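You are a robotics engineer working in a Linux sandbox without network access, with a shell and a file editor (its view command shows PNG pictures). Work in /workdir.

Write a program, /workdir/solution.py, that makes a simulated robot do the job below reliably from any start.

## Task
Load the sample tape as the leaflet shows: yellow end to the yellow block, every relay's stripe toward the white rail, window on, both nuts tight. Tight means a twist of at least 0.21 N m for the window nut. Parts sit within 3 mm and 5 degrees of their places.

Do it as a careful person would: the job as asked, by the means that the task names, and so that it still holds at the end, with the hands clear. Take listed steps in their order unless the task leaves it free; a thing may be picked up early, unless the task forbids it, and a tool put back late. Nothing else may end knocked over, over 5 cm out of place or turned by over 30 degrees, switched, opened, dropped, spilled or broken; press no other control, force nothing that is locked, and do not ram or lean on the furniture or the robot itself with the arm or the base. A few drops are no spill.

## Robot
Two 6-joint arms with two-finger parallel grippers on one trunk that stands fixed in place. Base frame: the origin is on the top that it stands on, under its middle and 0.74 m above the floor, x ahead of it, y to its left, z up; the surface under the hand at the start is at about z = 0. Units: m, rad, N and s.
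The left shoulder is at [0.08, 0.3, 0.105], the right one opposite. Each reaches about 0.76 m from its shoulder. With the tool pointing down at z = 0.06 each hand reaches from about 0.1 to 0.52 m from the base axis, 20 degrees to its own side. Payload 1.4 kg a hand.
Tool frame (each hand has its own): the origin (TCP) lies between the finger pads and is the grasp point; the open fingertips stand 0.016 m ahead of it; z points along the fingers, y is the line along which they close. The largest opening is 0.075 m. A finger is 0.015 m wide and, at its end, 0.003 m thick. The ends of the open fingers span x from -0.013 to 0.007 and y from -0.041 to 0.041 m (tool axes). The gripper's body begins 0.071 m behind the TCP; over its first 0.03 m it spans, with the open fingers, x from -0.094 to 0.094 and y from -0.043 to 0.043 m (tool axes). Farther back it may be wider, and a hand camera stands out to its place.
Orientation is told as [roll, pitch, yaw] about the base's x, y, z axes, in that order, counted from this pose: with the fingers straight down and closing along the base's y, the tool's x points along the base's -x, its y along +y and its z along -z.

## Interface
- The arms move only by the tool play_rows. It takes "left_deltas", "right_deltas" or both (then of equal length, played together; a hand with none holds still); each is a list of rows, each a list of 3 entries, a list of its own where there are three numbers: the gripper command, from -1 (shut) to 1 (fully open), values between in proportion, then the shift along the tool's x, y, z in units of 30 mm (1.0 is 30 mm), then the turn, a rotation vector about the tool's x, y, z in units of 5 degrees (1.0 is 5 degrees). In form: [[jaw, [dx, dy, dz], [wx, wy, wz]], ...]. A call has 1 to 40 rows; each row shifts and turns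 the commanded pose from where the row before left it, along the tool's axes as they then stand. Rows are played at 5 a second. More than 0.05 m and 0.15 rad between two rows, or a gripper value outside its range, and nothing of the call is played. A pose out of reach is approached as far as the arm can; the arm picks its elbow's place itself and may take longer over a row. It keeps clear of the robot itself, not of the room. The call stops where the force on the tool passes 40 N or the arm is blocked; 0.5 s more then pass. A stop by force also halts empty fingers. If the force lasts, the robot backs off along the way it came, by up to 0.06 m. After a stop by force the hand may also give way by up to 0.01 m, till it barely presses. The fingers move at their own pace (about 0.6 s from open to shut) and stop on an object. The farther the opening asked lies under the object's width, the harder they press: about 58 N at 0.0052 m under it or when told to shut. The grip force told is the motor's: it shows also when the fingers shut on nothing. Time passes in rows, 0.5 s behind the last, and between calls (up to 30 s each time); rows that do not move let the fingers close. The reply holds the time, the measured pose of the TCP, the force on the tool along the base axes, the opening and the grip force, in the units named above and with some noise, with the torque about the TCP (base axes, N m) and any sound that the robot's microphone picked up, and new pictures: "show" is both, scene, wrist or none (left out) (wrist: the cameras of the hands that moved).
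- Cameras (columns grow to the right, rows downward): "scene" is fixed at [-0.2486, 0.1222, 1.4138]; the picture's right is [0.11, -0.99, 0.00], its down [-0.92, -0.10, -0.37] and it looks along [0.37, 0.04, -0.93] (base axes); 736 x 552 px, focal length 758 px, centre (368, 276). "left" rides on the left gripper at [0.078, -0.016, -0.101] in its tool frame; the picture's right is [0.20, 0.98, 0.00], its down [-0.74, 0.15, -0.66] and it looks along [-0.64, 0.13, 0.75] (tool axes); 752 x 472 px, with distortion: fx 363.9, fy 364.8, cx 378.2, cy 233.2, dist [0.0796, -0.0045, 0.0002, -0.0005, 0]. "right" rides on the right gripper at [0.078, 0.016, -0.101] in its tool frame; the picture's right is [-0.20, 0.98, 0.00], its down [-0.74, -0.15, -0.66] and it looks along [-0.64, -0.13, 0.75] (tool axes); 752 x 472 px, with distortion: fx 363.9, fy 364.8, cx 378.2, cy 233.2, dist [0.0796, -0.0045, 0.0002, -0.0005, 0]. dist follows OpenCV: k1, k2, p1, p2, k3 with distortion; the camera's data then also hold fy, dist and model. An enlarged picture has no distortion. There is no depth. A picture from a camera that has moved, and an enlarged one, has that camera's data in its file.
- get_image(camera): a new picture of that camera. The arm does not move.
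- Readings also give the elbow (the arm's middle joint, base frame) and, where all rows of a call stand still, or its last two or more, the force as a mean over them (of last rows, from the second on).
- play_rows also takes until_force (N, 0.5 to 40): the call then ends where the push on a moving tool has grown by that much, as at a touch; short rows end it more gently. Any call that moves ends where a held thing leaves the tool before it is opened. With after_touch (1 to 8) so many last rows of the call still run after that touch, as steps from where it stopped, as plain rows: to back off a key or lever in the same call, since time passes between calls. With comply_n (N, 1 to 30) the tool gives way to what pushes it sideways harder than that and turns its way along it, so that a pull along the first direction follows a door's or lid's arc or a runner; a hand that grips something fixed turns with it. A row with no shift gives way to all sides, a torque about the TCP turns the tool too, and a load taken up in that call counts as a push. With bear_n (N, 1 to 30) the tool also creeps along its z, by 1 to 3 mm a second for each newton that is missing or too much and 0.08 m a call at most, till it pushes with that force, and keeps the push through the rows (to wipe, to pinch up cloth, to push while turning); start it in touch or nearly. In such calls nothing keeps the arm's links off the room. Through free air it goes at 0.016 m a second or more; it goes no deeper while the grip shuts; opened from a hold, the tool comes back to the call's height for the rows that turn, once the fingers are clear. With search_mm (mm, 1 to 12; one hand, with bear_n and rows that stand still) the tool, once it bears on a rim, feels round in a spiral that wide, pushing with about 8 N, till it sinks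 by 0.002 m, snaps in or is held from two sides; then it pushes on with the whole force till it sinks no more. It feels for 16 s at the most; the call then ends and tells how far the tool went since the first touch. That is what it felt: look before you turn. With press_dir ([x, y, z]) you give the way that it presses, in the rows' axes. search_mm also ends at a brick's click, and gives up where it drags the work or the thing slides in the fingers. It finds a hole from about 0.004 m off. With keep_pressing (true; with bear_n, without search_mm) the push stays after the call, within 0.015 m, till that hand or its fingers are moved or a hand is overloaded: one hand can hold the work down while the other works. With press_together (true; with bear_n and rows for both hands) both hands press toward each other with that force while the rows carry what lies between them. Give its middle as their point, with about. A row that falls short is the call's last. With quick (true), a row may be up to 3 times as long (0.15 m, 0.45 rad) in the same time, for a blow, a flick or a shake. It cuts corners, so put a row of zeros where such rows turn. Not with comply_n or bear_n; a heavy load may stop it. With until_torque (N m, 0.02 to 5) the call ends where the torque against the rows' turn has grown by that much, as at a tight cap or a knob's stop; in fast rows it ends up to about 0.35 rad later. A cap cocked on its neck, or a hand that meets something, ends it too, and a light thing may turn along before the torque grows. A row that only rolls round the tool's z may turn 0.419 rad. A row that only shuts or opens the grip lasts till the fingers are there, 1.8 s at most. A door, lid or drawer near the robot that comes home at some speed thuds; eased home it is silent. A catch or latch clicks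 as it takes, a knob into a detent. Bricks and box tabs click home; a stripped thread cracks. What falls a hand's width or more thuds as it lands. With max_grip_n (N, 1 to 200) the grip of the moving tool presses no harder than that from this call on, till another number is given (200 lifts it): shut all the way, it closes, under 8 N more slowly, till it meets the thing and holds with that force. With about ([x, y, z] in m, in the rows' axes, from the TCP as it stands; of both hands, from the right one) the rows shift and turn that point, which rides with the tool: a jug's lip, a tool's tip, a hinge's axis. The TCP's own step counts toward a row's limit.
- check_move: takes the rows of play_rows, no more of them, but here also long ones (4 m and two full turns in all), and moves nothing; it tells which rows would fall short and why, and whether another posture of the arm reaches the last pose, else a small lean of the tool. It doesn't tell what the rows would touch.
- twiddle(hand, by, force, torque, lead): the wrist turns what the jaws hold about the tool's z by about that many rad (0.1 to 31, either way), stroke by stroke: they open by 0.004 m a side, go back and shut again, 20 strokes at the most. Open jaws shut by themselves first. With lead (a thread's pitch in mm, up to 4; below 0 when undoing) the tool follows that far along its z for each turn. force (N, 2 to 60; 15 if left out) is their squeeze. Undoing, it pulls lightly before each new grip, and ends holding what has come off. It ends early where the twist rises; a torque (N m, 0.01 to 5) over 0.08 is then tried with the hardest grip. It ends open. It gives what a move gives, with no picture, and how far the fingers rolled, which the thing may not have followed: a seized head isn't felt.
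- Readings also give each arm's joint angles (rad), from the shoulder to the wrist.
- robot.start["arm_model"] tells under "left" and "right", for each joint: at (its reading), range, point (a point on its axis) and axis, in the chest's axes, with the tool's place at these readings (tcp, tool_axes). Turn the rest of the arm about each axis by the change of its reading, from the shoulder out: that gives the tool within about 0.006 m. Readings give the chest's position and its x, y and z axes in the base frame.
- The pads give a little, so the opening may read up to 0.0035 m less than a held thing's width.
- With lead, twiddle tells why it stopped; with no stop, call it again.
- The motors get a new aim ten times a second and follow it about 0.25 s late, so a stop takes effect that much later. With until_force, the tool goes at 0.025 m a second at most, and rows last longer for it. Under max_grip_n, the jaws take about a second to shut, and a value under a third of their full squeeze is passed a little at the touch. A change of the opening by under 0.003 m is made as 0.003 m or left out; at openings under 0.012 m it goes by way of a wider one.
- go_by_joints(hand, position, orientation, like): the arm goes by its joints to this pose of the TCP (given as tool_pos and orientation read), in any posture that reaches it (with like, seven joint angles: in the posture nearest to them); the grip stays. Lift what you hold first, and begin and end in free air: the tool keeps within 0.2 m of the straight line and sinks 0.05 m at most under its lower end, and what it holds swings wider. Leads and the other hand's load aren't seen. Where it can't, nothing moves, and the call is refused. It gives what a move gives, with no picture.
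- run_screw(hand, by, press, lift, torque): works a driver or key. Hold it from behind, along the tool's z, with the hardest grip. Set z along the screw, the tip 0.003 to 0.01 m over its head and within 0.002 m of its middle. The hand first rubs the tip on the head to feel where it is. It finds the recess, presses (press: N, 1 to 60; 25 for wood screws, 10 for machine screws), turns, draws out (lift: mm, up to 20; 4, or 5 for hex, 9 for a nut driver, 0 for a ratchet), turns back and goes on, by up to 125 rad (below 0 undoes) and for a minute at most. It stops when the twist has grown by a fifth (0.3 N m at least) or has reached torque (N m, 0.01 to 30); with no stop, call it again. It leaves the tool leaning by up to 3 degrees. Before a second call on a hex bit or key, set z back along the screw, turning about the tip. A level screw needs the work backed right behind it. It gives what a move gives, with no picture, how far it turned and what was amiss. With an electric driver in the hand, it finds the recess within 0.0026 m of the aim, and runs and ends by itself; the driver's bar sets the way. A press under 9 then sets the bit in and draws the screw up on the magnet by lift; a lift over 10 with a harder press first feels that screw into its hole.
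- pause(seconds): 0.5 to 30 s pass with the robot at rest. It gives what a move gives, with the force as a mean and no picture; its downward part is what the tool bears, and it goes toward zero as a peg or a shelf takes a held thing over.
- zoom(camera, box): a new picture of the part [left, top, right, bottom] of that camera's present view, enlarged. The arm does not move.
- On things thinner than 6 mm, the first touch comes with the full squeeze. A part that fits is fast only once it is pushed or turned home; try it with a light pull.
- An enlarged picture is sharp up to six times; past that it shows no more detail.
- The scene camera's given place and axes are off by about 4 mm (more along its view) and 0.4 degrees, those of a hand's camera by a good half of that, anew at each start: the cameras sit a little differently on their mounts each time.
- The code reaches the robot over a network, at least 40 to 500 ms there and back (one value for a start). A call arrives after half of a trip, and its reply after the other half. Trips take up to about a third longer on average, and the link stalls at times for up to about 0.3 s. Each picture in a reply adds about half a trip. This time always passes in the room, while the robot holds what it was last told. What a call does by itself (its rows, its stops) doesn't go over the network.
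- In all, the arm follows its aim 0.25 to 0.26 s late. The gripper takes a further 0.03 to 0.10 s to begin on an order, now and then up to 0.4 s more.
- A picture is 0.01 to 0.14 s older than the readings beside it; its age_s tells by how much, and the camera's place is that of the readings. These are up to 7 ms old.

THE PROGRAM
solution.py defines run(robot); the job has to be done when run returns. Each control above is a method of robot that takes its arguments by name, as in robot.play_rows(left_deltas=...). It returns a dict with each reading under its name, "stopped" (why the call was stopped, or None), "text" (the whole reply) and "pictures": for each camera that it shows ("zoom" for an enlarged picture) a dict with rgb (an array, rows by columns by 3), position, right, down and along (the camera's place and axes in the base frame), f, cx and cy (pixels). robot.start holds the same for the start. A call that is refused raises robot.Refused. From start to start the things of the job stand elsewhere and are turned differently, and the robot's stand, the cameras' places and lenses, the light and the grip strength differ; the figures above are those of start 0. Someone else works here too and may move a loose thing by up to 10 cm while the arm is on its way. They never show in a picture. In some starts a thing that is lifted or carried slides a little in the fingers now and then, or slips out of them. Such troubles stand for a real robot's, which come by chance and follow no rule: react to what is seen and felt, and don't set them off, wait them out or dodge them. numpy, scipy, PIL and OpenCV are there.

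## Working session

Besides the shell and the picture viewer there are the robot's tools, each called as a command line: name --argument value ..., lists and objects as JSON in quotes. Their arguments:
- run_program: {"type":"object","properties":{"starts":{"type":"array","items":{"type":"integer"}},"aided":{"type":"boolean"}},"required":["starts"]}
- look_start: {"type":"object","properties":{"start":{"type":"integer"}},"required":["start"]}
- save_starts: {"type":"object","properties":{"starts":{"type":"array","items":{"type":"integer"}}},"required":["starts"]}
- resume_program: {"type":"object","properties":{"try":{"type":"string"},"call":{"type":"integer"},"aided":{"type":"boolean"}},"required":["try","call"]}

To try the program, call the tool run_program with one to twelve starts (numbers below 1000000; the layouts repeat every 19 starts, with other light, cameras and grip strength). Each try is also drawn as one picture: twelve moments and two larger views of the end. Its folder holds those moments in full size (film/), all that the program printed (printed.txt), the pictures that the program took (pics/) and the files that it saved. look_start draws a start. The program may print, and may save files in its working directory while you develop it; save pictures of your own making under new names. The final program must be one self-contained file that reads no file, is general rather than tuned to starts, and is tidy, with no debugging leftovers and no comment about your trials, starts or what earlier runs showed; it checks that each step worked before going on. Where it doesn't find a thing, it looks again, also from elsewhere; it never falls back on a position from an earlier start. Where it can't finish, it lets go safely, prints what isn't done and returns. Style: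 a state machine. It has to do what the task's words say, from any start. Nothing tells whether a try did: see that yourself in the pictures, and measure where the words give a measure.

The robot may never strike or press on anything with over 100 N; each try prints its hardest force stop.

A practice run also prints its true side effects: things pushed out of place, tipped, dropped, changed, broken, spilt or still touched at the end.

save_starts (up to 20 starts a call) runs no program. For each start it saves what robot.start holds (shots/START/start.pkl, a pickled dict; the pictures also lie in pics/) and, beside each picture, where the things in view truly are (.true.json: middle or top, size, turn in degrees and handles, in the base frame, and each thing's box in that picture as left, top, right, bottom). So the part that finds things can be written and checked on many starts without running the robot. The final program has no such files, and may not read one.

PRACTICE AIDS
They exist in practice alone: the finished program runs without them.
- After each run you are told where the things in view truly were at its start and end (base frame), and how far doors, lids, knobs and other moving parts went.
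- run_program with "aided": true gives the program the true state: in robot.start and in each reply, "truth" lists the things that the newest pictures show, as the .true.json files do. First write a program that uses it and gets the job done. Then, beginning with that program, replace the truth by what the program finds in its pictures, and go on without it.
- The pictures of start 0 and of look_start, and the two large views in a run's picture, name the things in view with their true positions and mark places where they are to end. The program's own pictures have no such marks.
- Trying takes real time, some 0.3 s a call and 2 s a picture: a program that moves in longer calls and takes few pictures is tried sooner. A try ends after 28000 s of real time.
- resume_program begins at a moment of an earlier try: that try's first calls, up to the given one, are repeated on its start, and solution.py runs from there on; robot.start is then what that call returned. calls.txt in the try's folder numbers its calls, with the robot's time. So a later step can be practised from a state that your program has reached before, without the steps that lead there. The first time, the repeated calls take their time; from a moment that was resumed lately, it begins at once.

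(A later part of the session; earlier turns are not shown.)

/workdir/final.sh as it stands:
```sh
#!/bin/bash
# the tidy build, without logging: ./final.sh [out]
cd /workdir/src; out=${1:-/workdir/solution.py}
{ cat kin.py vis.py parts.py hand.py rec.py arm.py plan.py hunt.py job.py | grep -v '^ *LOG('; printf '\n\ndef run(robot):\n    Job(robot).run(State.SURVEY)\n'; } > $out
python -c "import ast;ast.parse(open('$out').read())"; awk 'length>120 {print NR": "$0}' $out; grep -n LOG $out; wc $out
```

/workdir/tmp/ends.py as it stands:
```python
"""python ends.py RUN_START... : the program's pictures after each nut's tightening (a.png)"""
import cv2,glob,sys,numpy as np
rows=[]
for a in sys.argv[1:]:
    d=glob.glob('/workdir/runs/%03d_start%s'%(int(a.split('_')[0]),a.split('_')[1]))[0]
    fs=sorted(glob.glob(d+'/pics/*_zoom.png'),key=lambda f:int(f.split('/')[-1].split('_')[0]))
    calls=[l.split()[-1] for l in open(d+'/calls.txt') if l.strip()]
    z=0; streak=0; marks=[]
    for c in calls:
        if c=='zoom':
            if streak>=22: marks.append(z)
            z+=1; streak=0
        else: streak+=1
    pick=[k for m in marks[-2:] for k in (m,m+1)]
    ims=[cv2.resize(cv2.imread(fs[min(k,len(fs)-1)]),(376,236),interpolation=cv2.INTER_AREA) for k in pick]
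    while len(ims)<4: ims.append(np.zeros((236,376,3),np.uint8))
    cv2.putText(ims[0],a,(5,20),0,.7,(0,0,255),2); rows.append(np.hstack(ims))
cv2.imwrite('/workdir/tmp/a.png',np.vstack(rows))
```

resume_program --try "029_start101" --call 126 --aided false

```text
start 101: the program ran to its end; ended at 267 s after 4 calls; force stops 0; side effects: none; picture: runs/031_start101/film.png
truly, at the start (base frame, m): tape jig middle [0.296, 0.093, 0.029], turned -89.0 degrees; carrier strip middle [0.33, 0.499, 0.019], turned -53.0 degrees; relay middle [0.381, 0.154, 0.009], turned -24.0 degrees; relay middle [0.453, -0.247, 0.017], turned -3.0 degrees; relay middle [0.501, -0.272, 0.009], turned -60.0 degrees; relay middle [0.271, -0.328, 0.017], turned -7.0 degrees; relay middle [0.222, 0.112, 0.009], turned 9.0 degrees; relay middle [0.342, -0.263, 0.017], turned -169.0 degrees; relay middle [0.264, -0.413, 0.009], turned -5.0 degrees; jig window middle [0.2, 0.41, 0.019], turned -88.0 degrees; window nut middle [0.441, -0.344, 0.017], turned 40.0 degrees; relay kit board middle [0.333, -0.23, 0.004], turned -91.0 degrees; window kit board middle [0.335, 0.414, 0.004], turned -86.0 degrees; leaflet middle [0.615, 0.078, 0.133], turned -90.0 degrees; anti-static t-shirt middle [0.602, 0.523, 0.044], its own corners (two of the hem, then the upper outer ends) [[0.508, 0.514, 0.004], [0.613, 0.542, 0.002], [0.521, 0.393, 0.012], [0.532, 0.582, 0.001]], the middle of its top edge [0.712, 0.49, 0.005], 12% lying open
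truly, at the end (base frame, m): tape jig middle [0.296, 0.093, 0.029], turned -89.0 degrees; carrier strip middle [0.296, 0.093, 0.027], turned -89.0 degrees; relay middle [0.381, 0.154, 0.009], turned -24.0 degrees; relay middle [0.271, -0.328, 0.017], turned -7.0 degrees; relay middle [0.222, 0.111, 0.009], turned 8.0 degrees; relay middle [0.344, -0.197, 0.017], turned -97.0 degrees; relay middle [0.342, -0.263, 0.017], turned -169.0 degrees; relay middle [0.264, -0.413, 0.009], turned -5.0 degrees; jig window middle [0.2, 0.41, 0.019], turned -88.0 degrees; window nut middle [0.441, -0.344, 0.017], turned 40.0 degrees; window nut middle [0.176, -0.207, 0.009], turned -101.0 degrees; window kit board middle [0.335, 0.414, 0.004], turned -86.0 degrees; relay kit board middle [0.333, -0.23, 0.004], turned -91.0 degrees; anti-static t-shirt middle [0.602, 0.523, 0.044], its own corners (two of the hem, then the upper outer ends) [[0.508, 0.514, 0.004], [0.613, 0.542, 0.002], [0.521, 0.393, 0.012], [0.532, 0.582, 0.001]], the middle of its top edge [0.712, 0.49, 0.005], 12% lying open
Not done: relay 1, relay 2, relay 3, relay 4, relay 5, relay 6, relay 7, relay 8, the window, the nut at the yellow block, the nut at the black block.
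```

```bash
cd /workdir; ./final.sh
```

```text
 1935 12340 97110 /workdir/solution.py
```

run_program --starts '[111,112,113,114,115,116]' --aided false

```text
start 111: the program ran to its end; ended at 1517 s after 795 calls; force stops 0; side effects: none; picture: runs/032_start111/film.png
truly, at the start (base frame, m): tape jig middle [0.276, 0.081, 0.029], turned -91.0 degrees; carrier strip middle [0.26, 0.42, 0.019], turned -97.0 degrees; relay middle [0.244, -0.071, 0.008], turned -68.0 degrees; relay middle [0.243, -0.232, 0.017], turned -38.0 degrees; relay middle [0.285, -0.329, 0.017], turned -6.0 degrees; relay middle [0.432, -0.11, 0.017], turned -136.0 degrees; relay middle [0.355, -0.197, 0.017], turned -96.0 degrees; relay middle [0.355, -0.263, 0.017], turned -168.0 degrees; relay middle [0.346, -0.357, 0.017], turned -5.0 degrees; jig window middle [0.386, 0.284, 0.021], turned -93.0 degrees; window nut middle [0.523, -0.201, 0.009], turned 5.0 degrees; window nut middle [0.165, -0.184, 0.009], turned 117.0 degrees; relay kit board middle [0.345, -0.23, 0.004], turned -90.0 degrees; window kit board middle [0.343, 0.402, 0.004], turned -92.0 degrees; leaflet middle [0.601, 0.081, 0.133], turned -91.0 degrees; anti-static t-shirt middle [0.602, 0.523, 0.044], its own corners (two of the hem, then the upper outer ends) [[0.508, 0.514, 0.004], [0.613, 0.542, 0.002], [0.521, 0.393, 0.012], [0.532, 0.582, 0.001]], the middle of its top edge [0.712, 0.49, 0.005], 12% lying open
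truly, at the end (base frame, m): tape jig middle [0.276, 0.081, 0.029], turned -91.0 degrees; carrier strip middle [0.276, 0.081, 0.027], turned -90.0 degrees; relay middle [0.276, 0.165, 0.027], turned -90.0 degrees; relay middle [0.276, 0.093, 0.027], turned -91.0 degrees; relay middle [0.275, -0.002, 0.027], turned -90.0 degrees; relay middle [0.276, 0.045, 0.027], turned -91.0 degrees; relay middle [0.277, 0.142, 0.027], turned -90.0 degrees; relay middle [0.276, 0.117, 0.027], turned -90.0 degrees; relay middle [0.276, 0.069, 0.027], turned -90.0 degrees; relay middle [0.276, 0.022, 0.027], turned -89.0 degrees; jig window middle [0.277, 0.08, 0.05], turned -90.0 degrees; window nut middle [0.275, -0.041, 0.051], turned -10.0 degrees; window nut middle [0.277, 0.203, 0.051], turned 130.0 degrees; window kit board middle [0.343, 0.402, 0.004], turned -92.0 degrees; relay kit board middle [0.345, -0.23, 0.004], turned -90.0 degrees; anti-static t-shirt middle [0.602, 0.523, 0.044], its own corners (two of the hem, then the upper outer ends) [[0.508, 0.514, 0.004], [0.613, 0.542, 0.002], [0.521, 0.393, 0.012], [0.532, 0.582, 0.001]], the middle of its top edge [0.712, 0.49, 0.005], 12% lying open
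The tape is loaded, the window is on and both nuts are tight.

start 112: the program ran to its end; ended at 1445 s after 817 calls; force stops 0; side effects: none; picture: runs/032_start112/film.png
truly, at the start (base frame, m): tape jig middle [0.253, 0.171, 0.029], turned -97.0 degrees; carrier strip middle [0.189, 0.491, 0.019], turned 123.0 degrees; relay middle [0.409, -0.034, 0.017], turned -160.0 degrees; relay middle [0.248, -0.185, 0.017], turned -123.0 degrees; relay middle [0.292, -0.234, 0.017], turned -7.0 degrees; relay middle [0.432, 0.105, 0.009], turned -121.0 degrees; relay middle [0.363, -0.102, 0.017], turned -97.0 degrees; relay middle [0.363, -0.168, 0.017], turned -169.0 degrees; relay middle [0.075, -0.075, 0.009], turned 82.0 degrees; jig window middle [0.357, 0.593, 0.021], turned -62.0 degrees; window nut middle [0.552, -0.112, 0.009], turned 145.0 degrees; window nut middle [0.229, -0.282, 0.013], turned -45.0 degrees; relay kit board middle [0.353, -0.135, 0.004], turned -91.0 degrees; leaflet middle [0.611, 0.195, 0.133], turned -89.0 degrees; window kit board middle [0.312, 0.516, 0.004], turned -86.0 degrees; folded t-shirt middle [0.35, -0.234, -0.173], turned -89.0 degrees
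truly, at the end (base frame, m): tape jig middle [0.253, 0.171, 0.029], turned -97.0 degrees; carrier strip middle [0.253, 0.172, 0.027], turned -98.0 degrees; relay middle [0.245, 0.112, 0.027], turned -97.0 degrees; relay middle [0.242, 0.089, 0.027], turned -99.0 degrees; relay middle [0.264, 0.255, 0.027], turned -99.0 degrees; relay middle [0.249, 0.135, 0.027], turned -98.0 degrees; jig window middle [0.253, 0.172, 0.05], turned -98.0 degrees; window nut middle [0.269, 0.292, 0.051], turned -58.0 degrees; window nut middle [0.237, 0.05, 0.051], turned 97.0 degrees; window kit board middle [0.312, 0.516, 0.004], turned -86.0 degrees; relay kit board middle [0.353, -0.135, 0.004], turned -91.0 degrees; leaflet middle [0.611, 0.195, 0.133], turned -89.0 degrees
The tape is loaded, the window is on and both nuts are tight.

start 113: the program ran to its end; ended at 1485 s after 798 calls; force stops 0; side effects: none; picture: runs/032_start113/film.png
truly, at the start (base frame, m): tape jig middle [0.314, 0.226, 0.029], turned -97.0 degrees; carrier strip middle [0.191, 0.486, 0.019], turned 27.0 degrees; relay middle [0.423, 0.174, 0.009], turned 171.0 degrees; relay middle [0.22, -0.057, 0.017], turned 43.0 degrees; relay middle [0.314, -0.239, 0.008], turned -58.0 degrees; relay middle [0.285, -0.179, 0.017], turned -6.0 degrees; relay middle [0.215, 0.168, 0.009], turned 56.0 degrees; relay middle [0.355, -0.047, 0.017], turned -96.0 degrees; relay middle [0.355, -0.113, 0.017], turned -168.0 degrees; relay middle [0.553, -0.147, 0.009], turned -64.0 degrees; jig window middle [0.291, 0.621, 0.021], turned 173.0 degrees; window nut middle [0.428, -0.18, 0.017], turned 75.0 degrees; window nut middle [0.517, -0.101, 0.009], turned -3.0 degrees;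 leaflet middle [0.601, 0.21, 0.133], turned -93.0 degrees; relay kit board middle [0.345, -0.08, 0.004], turned -90.0 degrees; window kit board middle [0.311, 0.546, 0.004], turned -97.0 degrees
truly, at the end (base frame, m): tape jig middle [0.314, 0.226, 0.029], turned -97.0 degrees; carrier strip middle [0.314, 0.227, 0.027], turned -98.0 degrees; relay middle [0.322, 0.286, 0.027], turned -95.0 degrees; relay middle [0.316, 0.239, 0.027], turned -99.0 degrees; relay middle [0.303, 0.143, 0.027], turned -96.0 degrees; relay middle [0.309, 0.191, 0.027], turned -98.0 degrees; relay middle [0.324, 0.309, 0.027], turned -97.0 degrees; relay middle [0.319, 0.262, 0.027], turned -98.0 degrees; relay middle [0.313, 0.214, 0.027], turned -98.0 degrees; relay middle [0.306, 0.168, 0.027], turned -98.0 degrees; jig window middle [0.314, 0.226, 0.05], turned 82.0 degrees; window nut middle [0.298, 0.105, 0.051], turned 116.0 degrees; window nut middle [0.329, 0.347, 0.051], turned 97.0 degrees; window kit board middle [0.311, 0.546, 0.004], turned -97.0 degrees; leaflet middle [0.601, 0.21, 0.133], turned -93.0 degrees; relay kit board middle [0.345, -0.08, 0.004], turned -90.0 degrees
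The tape is loaded, the window is on and both nuts are tight.

start 114: the program ran to its end; ended at 1206 s after 763 calls; force stops 0; side effects: none; picture: runs/032_start114/film.png
truly, at the start (base frame, m): tape jig middle [0.289, 0.244, 0.029], turned -88.0 degrees; carrier strip middle [0.194, 0.507, 0.017], turned -171.0 degrees; relay middle [0.452, 0.246, 0.009], turned 6.0 degrees; relay middle [0.462, 0.1, 0.009], turned 103.0 degrees; relay middle [0.409, -0.258, 0.009], turned -9.0 degrees; relay middle [0.297, -0.176, 0.017], turned -4.0 degrees; relay middle [0.224, 0.07, 0.014], turned -2.0 degrees; relay middle [0.363, -0.042, 0.017], turned -94.0 degrees; relay middle [0.365, -0.108, 0.017], turned -166.0 degrees; relay middle [0.471, -0.015, 0.017], turned 173.0 degrees; jig window middle [0.261, 0.612, 0.021], turned 7.0 degrees; window nut middle [0.464, 0.193, 0.009], turned 117.0 degrees; window nut middle [0.291, -0.296, 0.009], turned -154.0 degrees; leaflet middle [0.607, 0.222, 0.133], turned -91.0 degrees; relay kit board middle [0.354, -0.075, 0.004], turned -88.0 degrees; window kit board middle [0.351, 0.543, 0.004], turned -88.0 degrees
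truly, at the end (base frame, m): tape jig middle [0.289, 0.244, 0.029], turned -88.0 degrees; carrier strip middle [0.289, 0.245, 0.027], turned -88.0 degrees; relay middle [0.286, 0.328, 0.027], turned -89.0 degrees; relay middle [0.287, 0.281, 0.027], turned -88.0 degrees; relay middle [0.291, 0.161, 0.027], turned -90.0 degrees; relay middle [0.29, 0.185, 0.027], turned -88.0 degrees; relay middle [0.287, 0.304, 0.027], turned -89.0 degrees; relay middle [0.288, 0.256, 0.027], turned -88.0 degrees; relay middle [0.29, 0.208, 0.027], turned -88.0 degrees; relay middle [0.289, 0.232, 0.027], turned -89.0 degrees; jig window middle [0.29, 0.245, 0.05], turned -89.0 degrees; window nut middle [0.286, 0.366, 0.051], turned -161.0 degrees; window nut middle [0.293, 0.122, 0.051], turned -17.0 degrees; window kit board middle [0.351, 0.543, 0.004], turned -88.0 degrees; leaflet middle [0.607, 0.222, 0.133], turned -91.0 degrees; relay kit board middle [0.354, -0.075, 0.004], turned -88.0 degrees
Trying again after this: left arm: stopped in row 4 (left hand): the held thing left the tool; the commanded pose is now the measured one
The tape is loaded, the window is on and both nuts are tight.

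start 115: the program ran to its end; ended at 1232 s after 797 calls; force stops 0; side effects: none; picture: runs/032_start115/film.png
truly, at the start (base frame, m): tape jig middle [0.269, 0.095, 0.029], turned -90.0 degrees; carrier strip middle [0.236, 0.422, 0.019], turned -118.0 degrees; relay middle [0.365, -0.04, 0.009], turned 109.0 degrees; relay middle [0.532, -0.188, 0.009], turned -49.0 degrees; relay middle [0.379, -0.403, 0.009], turned -162.0 degrees; relay middle [0.285, -0.329, 0.017], turned -6.0 degrees; relay middle [0.396, 0.006, 0.009], turned 51.0 degrees; relay middle [0.355, -0.197, 0.017], turned -96.0 degrees; relay middle [0.355, -0.263, 0.017], turned -168.0 degrees; jig window middle [0.422, 0.352, 0.021], turned -90.0 degrees; window nut middle [0.226, -0.286, 0.017], turned -9.0 degrees; window nut middle [0.186, -0.197, 0.009], turned -71.0 degrees; relay kit board middle [0.345, -0.23, 0.004], turned -90.0 degrees; window kit board middle [0.351, 0.39, 0.004], turned -90.0 degrees; leaflet middle [0.615, 0.081, 0.133], turned -90.0 degrees; anti-static t-shirt middle [0.602, 0.523, 0.044], its own corners (two of the hem, then the upper outer ends) [[0.508, 0.514, 0.004], [0.613, 0.542, 0.002], [0.521, 0.393, 0.012], [0.532, 0.582, 0.001]], the middle of its top edge [0.712, 0.49, 0.005], 12% lying open
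truly, at the end (base frame, m): tape jig middle [0.269, 0.095, 0.029], turned -90.0 degrees; carrier strip middle [0.269, 0.094, 0.027], turned -90.0 degrees; relay middle [0.27, 0.154, 0.027], turned -91.0 degrees; relay middle [0.27, 0.083, 0.027], turned -91.0 degrees; relay middle [0.268, 0.034, 0.027], turned -90.0 degrees; relay middle [0.269, 0.058, 0.027], turned -90.0 degrees; relay middle [0.27, 0.178, 0.027], turned -90.0 degrees; relay middle [0.269, 0.13, 0.027], turned -90.0 degrees; relay middle [0.269, 0.107, 0.027], turned -90.0 degrees; relay middle [0.268, 0.01, 0.027], turned -91.0 degrees; jig window middle [0.269, 0.094, 0.05], turned -90.0 degrees; window nut middle [0.269, -0.027, 0.051], turned 68.0 degrees; window nut middle [0.269, 0.217, 0.051], turned 0.0 degrees; window kit board middle [0.351, 0.39, 0.004], turned -90.0 degrees; relay kit board middle [0.345, -0.23, 0.004], turned -90.0 degrees; anti-static t-shirt middle [0.602, 0.523, 0.044], its own corners (two of the hem, then the upper outer ends) [[0.508, 0.514, 0.004], [0.613, 0.542, 0.002], [0.521, 0.393, 0.012], [0.532, 0.582, 0.001]], the middle of its top edge [0.712, 0.49, 0.005], 12% lying open
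Trying again after this: left arm: stopped in row 13 (left hand): the held thing left the tool; the commanded pose is now the measured one
Trying again after this: left arm: stopped in row 13 (left hand): the held thing left the tool; the commanded pose is now the measured one
The tape is loaded, the window is on and both nuts are tight.

start 116: the program ran to its end; ended at 1683 s after 904 calls; force stops 0; side effects: none; picture: runs/032_start116/film.png
truly, at the start (base frame, m): tape jig middle [0.29, 0.13, 0.029], turned -90.0 degrees; carrier strip middle [0.173, 0.416, 0.011], turned -81.0 degrees; relay middle [0.205, 0.115, 0.009], turned 68.0 degrees; relay middle [0.553, -0.238, 0.009], turned -26.0 degrees; relay middle [0.285, -0.279, 0.017], turned -6.0 degrees; relay middle [0.21, -0.018, 0.008], turned 85.0 degrees; relay middle [0.355, -0.213, 0.017], turned -168.0 degrees; relay middle [0.407, -0.305, 0.017], turned -134.0 degrees; jig window middle [0.389, 0.445, 0.021], turned -87.0 degrees; window nut middle [0.14, -0.135, 0.009], turned -60.0 degrees; relay kit board middle [0.345, -0.18, 0.004], turned -90.0 degrees; window kit board middle [0.324, 0.465, 0.004], turned -77.0 degrees; leaflet middle [0.596, 0.118, 0.133], turned -90.0 degrees; anti-static t-shirt middle [0.602, 0.573, 0.044], its own corners (two of the hem, then the upper outer ends) [[0.508, 0.564, 0.004], [0.613, 0.592, 0.002], [0.521, 0.443, 0.012], [0.532, 0.632, 0.001]], the middle of its top edge [0.712, 0.54, 0.005], 12% lying open
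truly, at the end (base frame, m): tape jig middle [0.29, 0.13, 0.029], turned -90.0 degrees; carrier strip middle [0.29, 0.13, 0.027], turned -90.0 degrees; relay middle [0.29, 0.215, 0.027], turned -90.0 degrees; relay middle [0.289, 0.046, 0.027], turned -90.0 degrees; relay middle [0.289, 0.118, 0.027], turned -90.0 degrees; relay middle [0.289, 0.093, 0.027], turned -90.0 degrees; relay middle [0.29, 0.19, 0.027], turned -90.0 degrees; relay middle [0.29, 0.166, 0.027], turned -90.0 degrees; relay middle [0.29, 0.071, 0.027], turned -90.0 degrees; jig window middle [0.29, 0.129, 0.05], turned -90.0 degrees; window nut middle [0.29, 0.008, 0.051], turned 42.0 degrees; window nut middle [0.29, 0.252, 0.051], turned -121.0 degrees; window kit board middle [0.324, 0.465, 0.004], turned -77.0 degrees; relay kit board middle [0.345, -0.18, 0.004], turned -90.0 degrees; anti-static t-shirt middle [0.602, 0.573, 0.044], its own corners (two of the hem, then the upper outer ends) [[0.508, 0.564, 0.004], [0.613, 0.592, 0.002], [0.521, 0.443, 0.012], [0.532, 0.632, 0.001]], the middle of its top edge [0.712, 0.54, 0.005], 12% lying open; leaflet middle [0.596, 0.118, 0.133], turned -90.0 degrees
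truly, parts that move: heat sealer arm turns from 0 (shut) to 22 (open) degrees: -0 at the start, -0 to -0 on the way, -0 at the end
Trying again after this: relay 8 does not go into its place
The tape is loaded, the window is on and both nuts are tight.
```

```bash
cd /workdir; cp solution.py old/final_032.py; cd tmp; cat > eight.py <<'EOF'
"""python eight.py RUN_START... : the two late pictures that show the most relays in a row (a.png)"""
import cv2,glob,sys,numpy as np
ims=[]
for a in sys.argv[1:]:
    d=glob.glob('/workdir/runs/%03d_start%s'%(int(a.split('_')[0]),a.split('_')[1]))[0]
    fs=sorted(glob.glob(d+'/pics/*_zoom.png'),key=lambda f:int(f.split('/')[-1].split('_')[0]))[-60:]
    sc=[]
    for k,f in enumerate(fs):
        im=cv2.imread(f); h=cv2.cvtColor(cv2.GaussianBlur(im,(0,0),1),cv2.COLOR_BGR2HSV)
        m=((h[...,0]>4)&(h[...,0]<20)&(h[...,1]>90)&(h[...,2]>70)).astype(np.uint8)
        n,_,st,c=cv2.connectedComponentsWithStats(cv2.morphologyEx(m,cv2.MORPH_CLOSE,np.ones((3,3))))
        ok=(st[1:,4]>120)&(st[1:,4]<6000); sc.append((min(ok.sum(),8)+np.median(st[1:,4][ok])/1e4+k/200 if ok.any() else 0,f,c[1:][ok]))
    for s,f,c in sorted(sc,key=lambda x:-x[0])[:2]:
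        im=(255*(cv2.imread(f)/255.)**.75).astype(np.uint8); cv2.putText(im,a+' '+f.split('/')[-1][:4],(5,25),0,.8,(0,0,255),2); ims.append(cv2.resize(im,(640,402),interpolation=cv2.INTER_AREA))
cv2.imwrite('/workdir/tmp/a.png',np.vstack([np.hstack(ims[k:k+2]) for k in range(0,len(ims),2)]))
EOF
python eight.py 32_112 32_116
```

```text
(no output)
```

View /workdir/tmp/a.png

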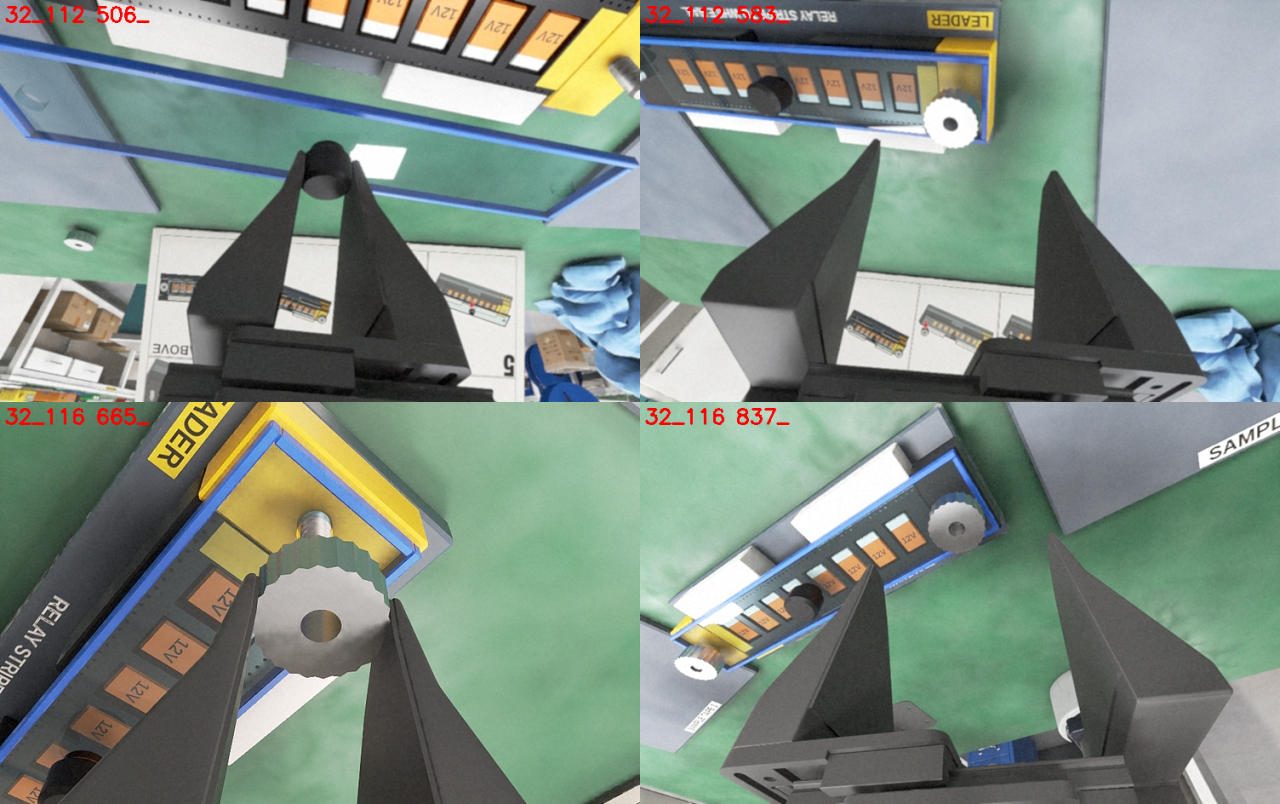

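run_program --starts '[117,118,119,120,121,122]' --aided false

```text
start 117: the program ran to its end; ended at 1160 s after 759 calls; force stops 0; side effects: none; picture: runs/033_start117/film.png
truly, at the start (base frame, m): tape jig middle [0.262, 0.131, 0.029], turned -108.0 degrees; carrier strip middle [0.434, 0.533, 0.019], turned -97.0 degrees; relay middle [0.384, 0.251, 0.009], turned -75.0 degrees; relay middle [0.189, -0.231, 0.013], turned 88.0 degrees; relay middle [0.474, -0.166, 0.013], turned -122.0 degrees; relay middle [0.267, -0.272, 0.017], turned -8.0 degrees; relay middle [0.385, -0.082, 0.017], turned 120.0 degrees; relay middle [0.342, -0.143, 0.017], turned -98.0 degrees; relay middle [0.34, -0.209, 0.017], turned -170.0 degrees; relay middle [0.209, -0.124, 0.017], turned -90.0 degrees; jig window middle [0.187, 0.464, 0.018], turned 85.0 degrees; window nut middle [0.462, 0.084, 0.009], turned -47.0 degrees; window nut middle [0.248, -0.323, 0.012], turned 100.0 degrees; relay kit board middle [0.331, -0.175, 0.004], turned -92.0 degrees; window kit board middle [0.341, 0.474, 0.004], turned -88.0 degrees; leaflet middle [0.605, 0.097, 0.133], turned -90.0 degrees
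truly, at the end (base frame, m): tape jig middle [0.262, 0.131, 0.029], turned -108.0 degrees; carrier strip middle [0.261, 0.129, 0.028], turned -108.0 degrees; relay middle [0.287, 0.21, 0.028], turned -108.0 degrees; relay middle [0.243, 0.072, 0.028], turned -107.0 degrees; relay middle [0.25, 0.095, 0.028], turned -108.0 degrees; relay middle [0.236, 0.049, 0.028], turned -108.0 degrees; relay middle [0.28, 0.187, 0.028], turned -108.0 degrees; relay middle [0.265, 0.14, 0.028], turned -108.0 degrees; relay middle [0.257, 0.118, 0.028], turned -108.0 degrees; relay middle [0.272, 0.164, 0.028], turned -108.0 degrees; jig window middle [0.261, 0.131, 0.051], turned -108.0 degrees; window nut middle [0.3, 0.247, 0.052], turned 137.0 degrees; window nut middle [0.225, 0.015, 0.052], turned -91.0 degrees; window kit board middle [0.341, 0.474, 0.004], turned -88.0 degrees; relay kit board middle [0.331, -0.175, 0.004], turned -92.0 degrees; anti-static t-shirt middle [0.602, 0.573, 0.044], its own corners (two of the hem, then the upper outer ends) [[0.508, 0.564, 0.004], [0.613, 0.592, 0.002], [0.521, 0.443, 0.012], [0.532, 0.632, 0.001]], the middle of its top edge [0.712, 0.54, 0.005], 12% lying open
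Trying again after this: right arm: stopped in row 2 (right hand): the held thing left the tool; the commanded pose is now the measured one
Trying again after this: left arm: stopped in row 24 (left hand): the held thing left the tool; the commanded pose is now the measured one
The tape is loaded, the window is on and both nuts are tight.

start 118: the program ran to its end; ended at 1290 s after 751 calls; force stops 0; side effects: none; picture: runs/033_start118/film.png
truly, at the start (base frame, m): tape jig middle [0.29, 0.23, 0.029], turned -90.0 degrees; carrier strip middle [0.172, 0.461, 0.019], turned 164.0 degrees; relay middle [0.077, 0.05, 0.009], turned -128.0 degrees; relay middle [0.229, -0.106, 0.017], turned -108.0 degrees; relay middle [0.246, -0.043, 0.017], turned -180.0 degrees; relay middle [0.285, -0.179, 0.017], turned -6.0 degrees; relay middle [0.404, 0.331, 0.009], turned -21.0 degrees; relay middle [0.355, -0.047, 0.017], turned -96.0 degrees; relay middle [0.355, -0.113, 0.017], turned -168.0 degrees; relay middle [0.386, -0.208, 0.017], turned 59.0 degrees; jig window middle [0.399, 0.575, 0.021], turned -105.0 degrees; window nut middle [0.406, -0.087, 0.017], turned -147.0 degrees; window nut middle [0.59, -0.088, 0.009], turned 102.0 degrees; leaflet middle [0.601, 0.22, 0.133], turned -94.0 degrees; relay kit board middle [0.345, -0.08, 0.004], turned -90.0 degrees; window kit board middle [0.308, 0.559, 0.004], turned -96.0 degrees
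truly, at the end (base frame, m): tape jig middle [0.29, 0.23, 0.029], turned -90.0 degrees; carrier strip middle [0.29, 0.231, 0.027], turned -90.0 degrees; relay middle [0.29, 0.266, 0.027], turned -91.0 degrees; relay middle [0.291, 0.219, 0.027], turned -90.0 degrees; relay middle [0.29, 0.291, 0.027], turned -90.0 degrees; relay middle [0.29, 0.171, 0.027], turned -90.0 degrees; relay middle [0.291, 0.315, 0.027], turned -90.0 degrees; relay middle [0.29, 0.243, 0.027], turned -89.0 degrees; relay middle [0.29, 0.194, 0.027], turned -91.0 degrees; relay middle [0.29, 0.147, 0.027], turned -89.0 degrees; jig window middle [0.29, 0.231, 0.05], turned -90.0 degrees; window nut middle [0.29, 0.352, 0.051], turned -9.0 degrees; window nut middle [0.29, 0.108, 0.051], turned -29.0 degrees; window kit board middle [0.308, 0.559, 0.004], turned -96.0 degrees; leaflet middle [0.601, 0.22, 0.133], turned -94.0 degrees; relay kit board middle [0.345, -0.08, 0.004], turned -90.0 degrees
The tape is loaded, the window is on and both nuts are tight.

start 119: the program ran to its end; ended at 1457 s after 891 calls; force stops 0; side effects: none; picture: runs/033_start119/film.png
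truly, at the start (base frame, m): tape jig middle [0.28, 0.239, 0.029], turned -91.0 degrees; carrier strip middle [0.281, 0.516, 0.019], turned -107.0 degrees; relay middle [0.25, 0.059, 0.017], turned -93.0 degrees; relay middle [0.175, -0.208, 0.013], turned 73.0 degrees; relay middle [0.493, -0.209, 0.009], turned -26.0 degrees; relay middle [0.259, -0.178, 0.017], turned -9.0 degrees; relay middle [0.379, 0.18, 0.009], turned -95.0 degrees; relay middle [0.337, -0.05, 0.017], turned -99.0 degrees; relay middle [0.333, -0.116, 0.017], turned -171.0 degrees; relay middle [0.467, -0.034, 0.014], turned -54.0 degrees; jig window middle [0.424, 0.59, 0.021], turned -105.0 degrees; window nut middle [0.407, -0.236, 0.013], turned 159.0 degrees; window nut middle [0.335, -0.171, 0.017], turned -43.0 degrees; leaflet middle [0.604, 0.244, 0.133], turned -90.0 degrees; relay kit board middle [0.325, -0.083, 0.004], turned -93.0 degrees; window kit board middle [0.346, 0.542, 0.004], turned -91.0 degrees
truly, at the end (base frame, m): tape jig middle [0.28, 0.239, 0.029], turned -91.0 degrees; carrier strip middle [0.279, 0.239, 0.027], turned -91.0 degrees; relay middle [0.279, 0.299, 0.027], turned -91.0 degrees; relay middle [0.278, 0.178, 0.027], turned -91.0 degrees; relay middle [0.278, 0.155, 0.027], turned -90.0 degrees; relay middle [0.279, 0.203, 0.027], turned -91.0 degrees; relay middle [0.281, 0.322, 0.027], turned -91.0 degrees; relay middle [0.28, 0.275, 0.027], turned -90.0 degrees; relay middle [0.279, 0.227, 0.027], turned -90.0 degrees; relay middle [0.28, 0.25, 0.027], turned -90.0 degrees; jig window middle [0.28, 0.24, 0.05], turned -91.0 degrees; window nut middle [0.278, 0.117, 0.051], turned 141.0 degrees; window nut middle [0.281, 0.361, 0.051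], turned -52.0 degrees; window kit board middle [0.346, 0.542, 0.004], turned -91.0 degrees; leaflet middle [0.604, 0.244, 0.133], turned -90.0 degrees; relay kit board middle [0.325, -0.083, 0.004], turned -93.0 degrees
Trying again after this: relay 5 does not go into its place
The tape is loaded, the window is on and both nuts are tight.

start 120: the program ran to its end; ended at 1249 s after 809 calls; force stops 0; side effects: none; picture: runs/033_start120/film.png
truly, at the start (base frame, m): tape jig middle [0.296, 0.093, 0.029], turned -89.0 degrees; carrier strip middle [0.33, 0.499, 0.019], turned -53.0 degrees; relay middle [0.381, 0.154, 0.009], turned -24.0 degrees; relay middle [0.453, -0.247, 0.017], turned -3.0 degrees; relay middle [0.501, -0.272, 0.009], turned -60.0 degrees; relay middle [0.271, -0.328, 0.017], turned -7.0 degrees; relay middle [0.222, 0.112, 0.009], turned 9.0 degrees; relay middle [0.344, -0.197, 0.017], turned -97.0 degrees; relay middle [0.342, -0.263, 0.017], turned -169.0 degrees; jig window middle [0.2, 0.41, 0.019], turned -88.0 degrees; window nut middle [0.441, -0.344, 0.017], turned 40.0 degrees; window nut middle [0.176, -0.207, 0.009], turned -101.0 degrees; relay kit board middle [0.333, -0.23, 0.004], turned -91.0 degrees; window kit board middle [0.335, 0.414, 0.004], turned -86.0 degrees; leaflet middle [0.615, 0.078, 0.133], turned -90.0 degrees; anti-static t-shirt middle [0.602, 0.523, 0.044], its own corners (two of the hem, then the upper outer ends) [[0.508, 0.514, 0.004], [0.613, 0.542, 0.002], [0.521, 0.393, 0.012], [0.532, 0.582, 0.001]], the middle of its top edge [0.712, 0.49, 0.005], 12% lying open
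truly, at the end (base frame, m): tape jig middle [0.296, 0.093, 0.029], turned -89.0 degrees; carrier strip middle [0.295, 0.092, 0.027], turned -89.0 degrees; relay middle [0.295, 0.152, 0.027], turned -89.0 degrees; relay middle [0.295, 0.08, 0.027], turned -89.0 degrees; relay middle [0.295, 0.056, 0.027], turned -89.0 degrees; relay middle [0.296, 0.032, 0.027], turned -89.0 degrees; relay middle [0.295, 0.176, 0.027], turned -91.0 degrees; relay middle [0.295, 0.129, 0.027], turned -89.0 degrees; relay middle [0.295, 0.105, 0.027], turned -89.0 degrees; relay middle [0.297, 0.008, 0.027], turned -89.0 degrees; jig window middle [0.296, 0.093, 0.05], turned 91.0 degrees; window nut middle [0.298, -0.029, 0.051], turned -124.0 degrees; window nut middle [0.294, 0.215, 0.051], turned -174.0 degrees; window kit board middle [0.336, 0.414, 0.004], turned -86.0 degrees; relay kit board middle [0.333, -0.23, 0.004], turned -91.0 degrees; anti-static t-shirt middle [0.602, 0.523, 0.044], its own corners (two of the hem, then the upper outer ends) [[0.508, 0.514, 0.004], [0.613, 0.542, 0.002], [0.521, 0.393, 0.012], [0.532, 0.582, 0.001]], the middle of its top edge [0.712, 0.49, 0.005], 12% lying open
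Trying again after this: relay 6 does not go into its place
The tape is loaded, the window is on and both nuts are tight.

start 121: the program ran to its end; ended at 1446 s after 829 calls; force stops 0; side effects: none; picture: runs/033_start121/film.png
truly, at the start (base frame, m): tape jig middle [0.271, 0.239, 0.029], turned -85.0 degrees; carrier strip middle [0.423, 0.483, 0.019], turned 83.0 degrees; relay middle [0.193, 0.016, 0.013], turned 134.0 degrees; relay middle [0.46, -0.05, 0.017], turned 101.0 degrees; relay middle [0.217, -0.089, 0.017], turned 119.0 degrees; relay middle [0.271, -0.174, 0.017], turned -7.0 degrees; relay middle [0.413, 0.027, 0.017], turned 53.0 degrees; relay middle [0.343, -0.043, 0.017], turned -97.0 degrees; relay middle [0.342, -0.109, 0.017], turned -169.0 degrees; relay middle [0.376, -0.249, 0.009], turned -137.0 degrees; jig window middle [0.34, 0.631, 0.021], turned 90.0 degrees; window nut middle [0.193, -0.174, 0.013], turned 118.0 degrees; window nut middle [0.257, -0.023, 0.017], turned -29.0 degrees; leaflet middle [0.59, 0.257, 0.133], turned -93.0 degrees; relay kit board middle [0.333, -0.076, 0.004], turned -91.0 degrees; window kit board middle [0.323, 0.559, 0.004], turned -90.0 degrees
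truly, at the end (base frame, m): tape jig middle [0.271, 0.238, 0.029], turned -85.0 degrees; carrier strip middle [0.271, 0.238, 0.027], turned -85.0 degrees; relay middle [0.264, 0.321, 0.027], turned -84.0 degrees; relay middle [0.279, 0.155, 0.027], turned -85.0 degrees; relay middle [0.27, 0.25, 0.027], turned -85.0 degrees; relay middle [0.275, 0.202, 0.027], turned -85.0 degrees; relay middle [0.266, 0.297, 0.027], turned -85.0 degrees; relay middle [0.268, 0.274, 0.027], turned -85.0 degrees; relay middle [0.272, 0.226, 0.027], turned -84.0 degrees; relay middle [0.277, 0.178, 0.027], turned -84.0 degrees; jig window middle [0.271, 0.238, 0.05], turned 96.0 degrees; window nut middle [0.282, 0.117, 0.051], turned 90.0 degrees; window nut middle [0.26, 0.36, 0.051], turned 118.0 degrees; window kit board middle [0.323, 0.559, 0.004], turned -90.0 degrees; leaflet middle [0.59, 0.257, 0.133], turned -93.0 degrees; relay kit board middle [0.333, -0.076, 0.004], turned -91.0 degrees
Trying again after this: left arm: out of reach
Trying again after this: relay 5 does not go into its place
The tape is loaded, the window is on and both nuts are tight.

start 122: the program ran to its end; ended at 1213 s after 794 calls; force stops 0; side effects: none; picture: runs/033_start122/film.png
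truly, at the start (base frame, m): tape jig middle [0.259, 0.224, 0.029], turned -94.0 degrees; carrier strip middle [0.19, 0.57, 0.019], turned -19.0 degrees; relay middle [0.26, 0.048, 0.017], turned 131.0 degrees; relay middle [0.288, -0.274, 0.009], turned -113.0 degrees; relay middle [0.077, -0.166, 0.009], turned 58.0 degrees; relay middle [0.285, -0.179, 0.017], turned -6.0 degrees; relay middle [0.454, 0.24, 0.009], turned 43.0 degrees; relay middle [0.355, -0.047, 0.017], turned -96.0 degrees; relay middle [0.355, -0.113, 0.017], turned -168.0 degrees; relay middle [0.472, 0.053, 0.017], turned 67.0 degrees; jig window middle [0.394, 0.562, 0.021], turned -102.0 degrees; window nut middle [0.517, -0.137, 0.009], turned -30.0 degrees; window nut middle [0.174, -0.043, 0.009], turned -118.0 degrees; leaflet middle [0.6, 0.23, 0.133], turned -90.0 degrees; relay kit board middle [0.345, -0.08, 0.004], turned -90.0 degrees; window kit board middle [0.315, 0.543, 0.004], turned -90.0 degrees
truly, at the end (base frame, m): tape jig middle [0.259, 0.224, 0.029], turned -94.0 degrees; carrier strip middle [0.259, 0.225, 0.027], turned -94.0 degrees; relay middle [0.265, 0.309, 0.027], turned -94.0 degrees; relay middle [0.253, 0.142, 0.027], turned -94.0 degrees; relay middle [0.254, 0.165, 0.027], turned -95.0 degrees; relay middle [0.256, 0.189, 0.027], turned -92.0 degrees; relay middle [0.263, 0.285, 0.027], turned -94.0 degrees; relay middle [0.26, 0.237, 0.027], turned -93.0 degrees; relay middle [0.258, 0.213, 0.027], turned -94.0 degrees; relay middle [0.262, 0.261, 0.027], turned -95.0 degrees; jig window middle [0.259, 0.225, 0.05], turned -94.0 degrees; window nut middle [0.25, 0.103, 0.051], turned 16.0 degrees; window nut middle [0.267, 0.346, 0.051],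 turned 14.0 degrees; window kit board middle [0.315, 0.543, 0.004], turned -90.0 degrees; leaflet middle [0.6, 0.23, 0.133], turned -90.0 degrees; relay kit board middle [0.345, -0.08, 0.004], turned -90.0 degrees
The tape is loaded, the window is on and both nuts are tight.
```

```bash
cd /workdir; cmp solution.py old/final_032.py && echo same; cd runs/033_start117; cat printed.txt; python - <<'EOF'
import cv2,glob,numpy as np
fs=sorted(glob.glob('pics/*_zoom.png'),key=lambda f:int(f.split('/')[-1].split('_')[0]))
calls=[l.split() for l in open('calls.txt') if l.strip()]
zs=[c[0] for c in calls if c[-1]=='zoom']
print(len(fs),len(zs))
sel=list(range(36,52))
ims=[]
for k in sel:
    im=(255*(cv2.imread(fs[k])/255.)**.75).astype(np.uint8); cv2.putText(im,'%d #%s'%(k,zs[k]),(5,35),0,1.2,(0,0,255),3); ims.append(cv2.resize(im,(376,236),interpolation=cv2.INTER_AREA))
cv2.imwrite('/workdir/tmp/a.png',np.vstack([np.hstack(ims[k:k+4]) for k in range(0,16,4)]))
EOF
```

```text
same
Trying again after this: right arm: stopped in row 2 (right hand): the held thing left the tool; the commanded pose is now the measured one
Trying again after this: left arm: stopped in row 24 (left hand): the held thing left the tool; the commanded pose is now the measured one
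The tape is loaded, the window is on and both nuts are tight.
187 187
```

View /workdir/tmp/a.png

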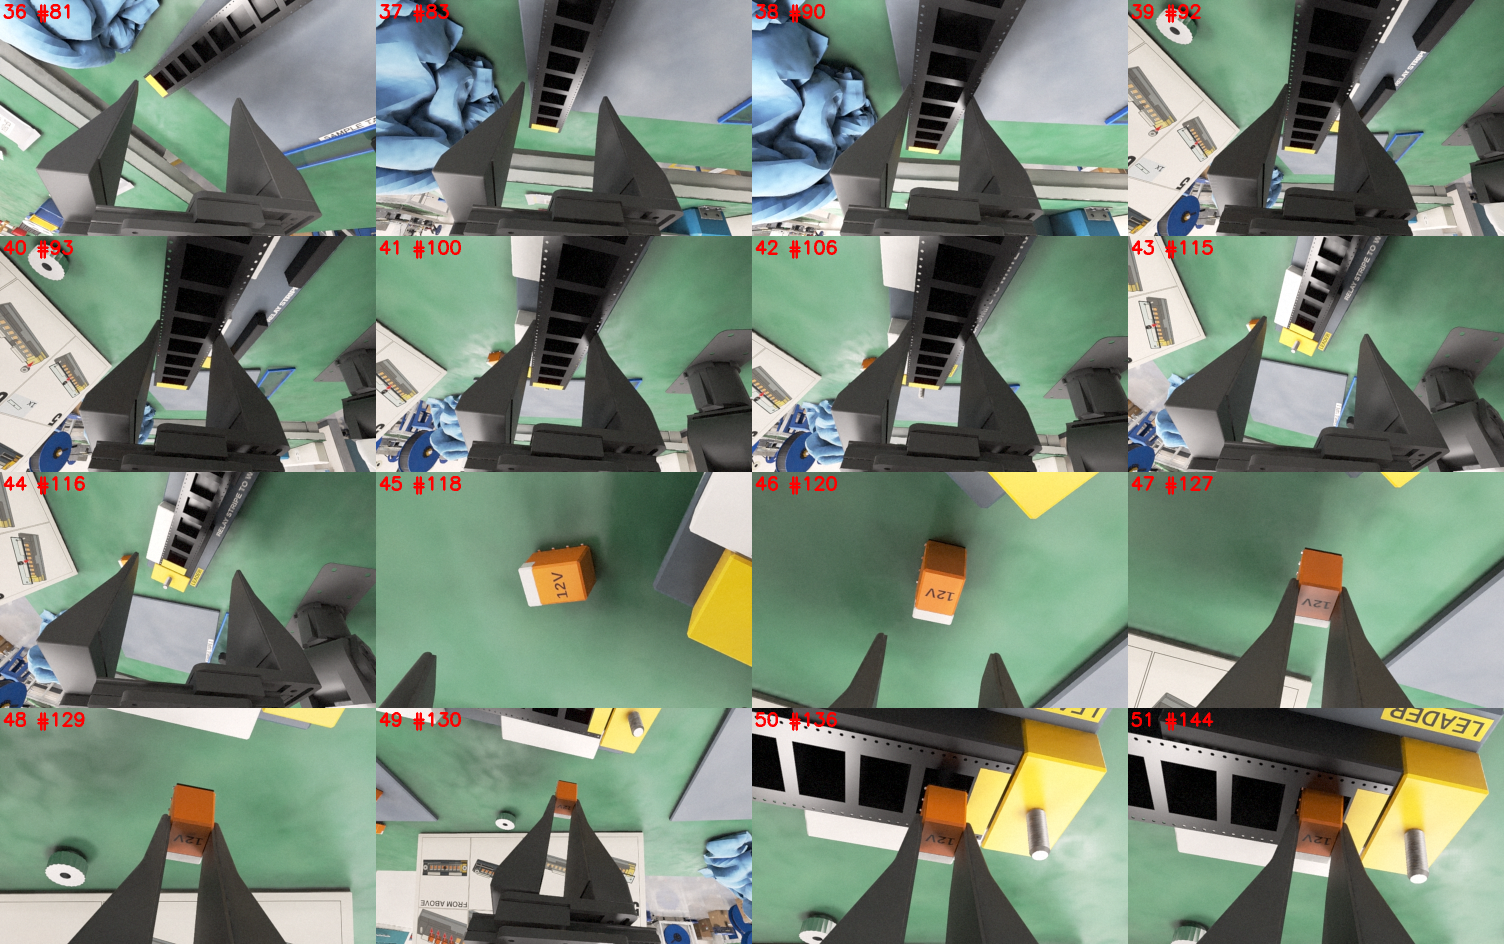

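```bash
cd /workdir/runs/033_start117; python - <<'EOF'
import cv2,glob,numpy as np
fs=sorted(glob.glob('pics/*_zoom.png'),key=lambda f:int(f.split('/')[-1].split('_')[0]))
calls=[l.split() for l in open('calls.txt') if l.strip()]
zs=[c[0] for c in calls if c[-1]=='zoom']
sel=list(range(140,160))
ims=[]
for k in sel:
    im=(255*(cv2.imread(fs[k])/255.)**.6).astype(np.uint8); cv2.putText(im,'%d #%s'%(k,zs[k]),(5,35),0,1.2,(0,0,255),3); ims.append(cv2.resize(im,(300,188),interpolation=cv2.INTER_AREA))
cv2.imwrite('/workdir/tmp/a.png',np.vstack([np.hstack(ims[k:k+5]) for k in range(0,20,5)]))
EOF
```

```text
(no output)
```

View /workdir/tmp/a.png

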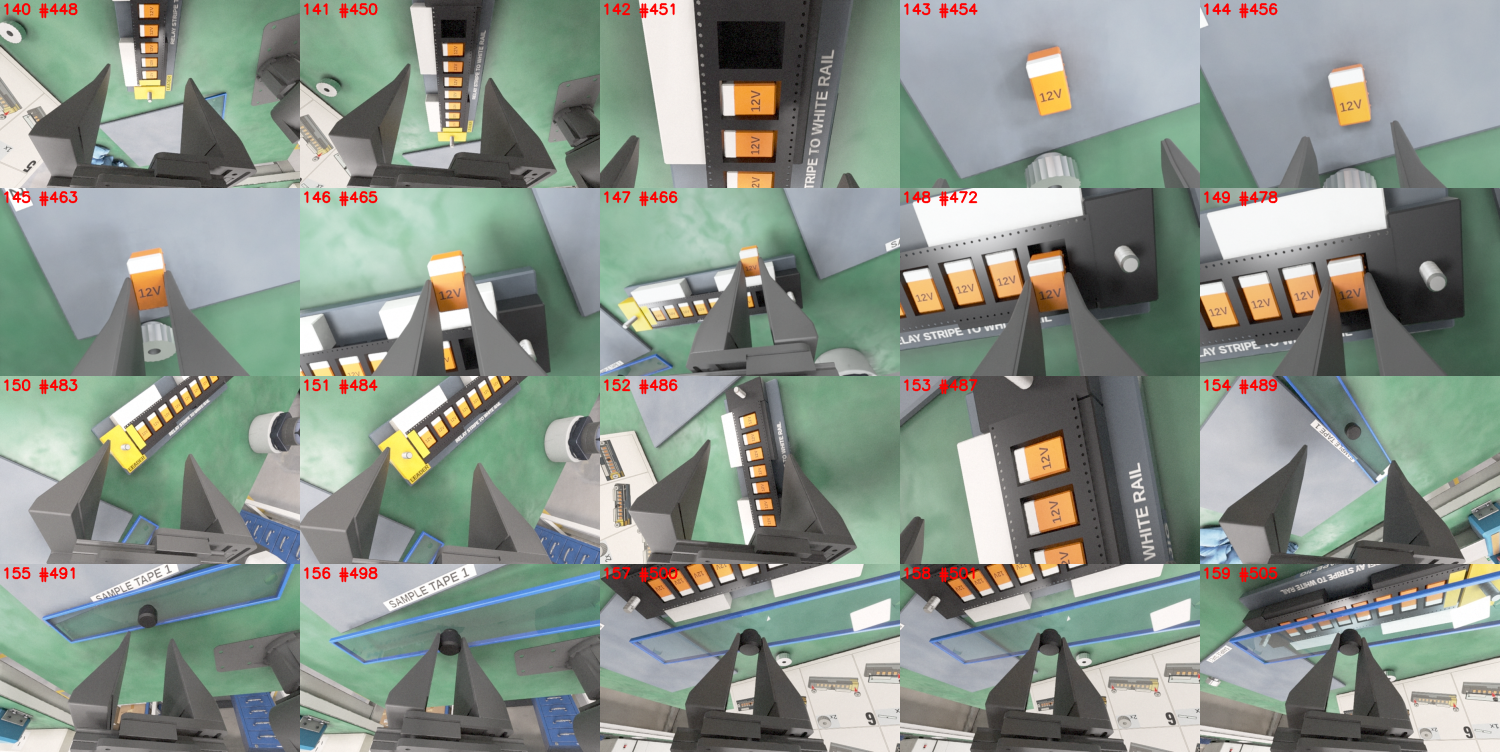

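```bash
cd /workdir/runs; python - <<'EOF'
import cv2,glob,numpy as np
def g(d): return sorted(glob.glob(d+'/pics/*_zoom.png'),key=lambda f:int(f.split('/')[-1].split('_')[0]))
fs=g('033_start117')
ims=[(255*np.clip(cv2.imread(fs[k])/255.*1.6,0,1)**.6).astype(np.uint8) for k in (149,153)]+[cv2.imread(fs[51]),(255*(cv2.imread(fs[-1])/255.)**.7).astype(np.uint8)]
cv2.imwrite('/workdir/tmp/a.png',np.vstack([np.hstack(ims[:2]),np.hstack(ims[2:])]))
EOF
```

```text
(no output)
```

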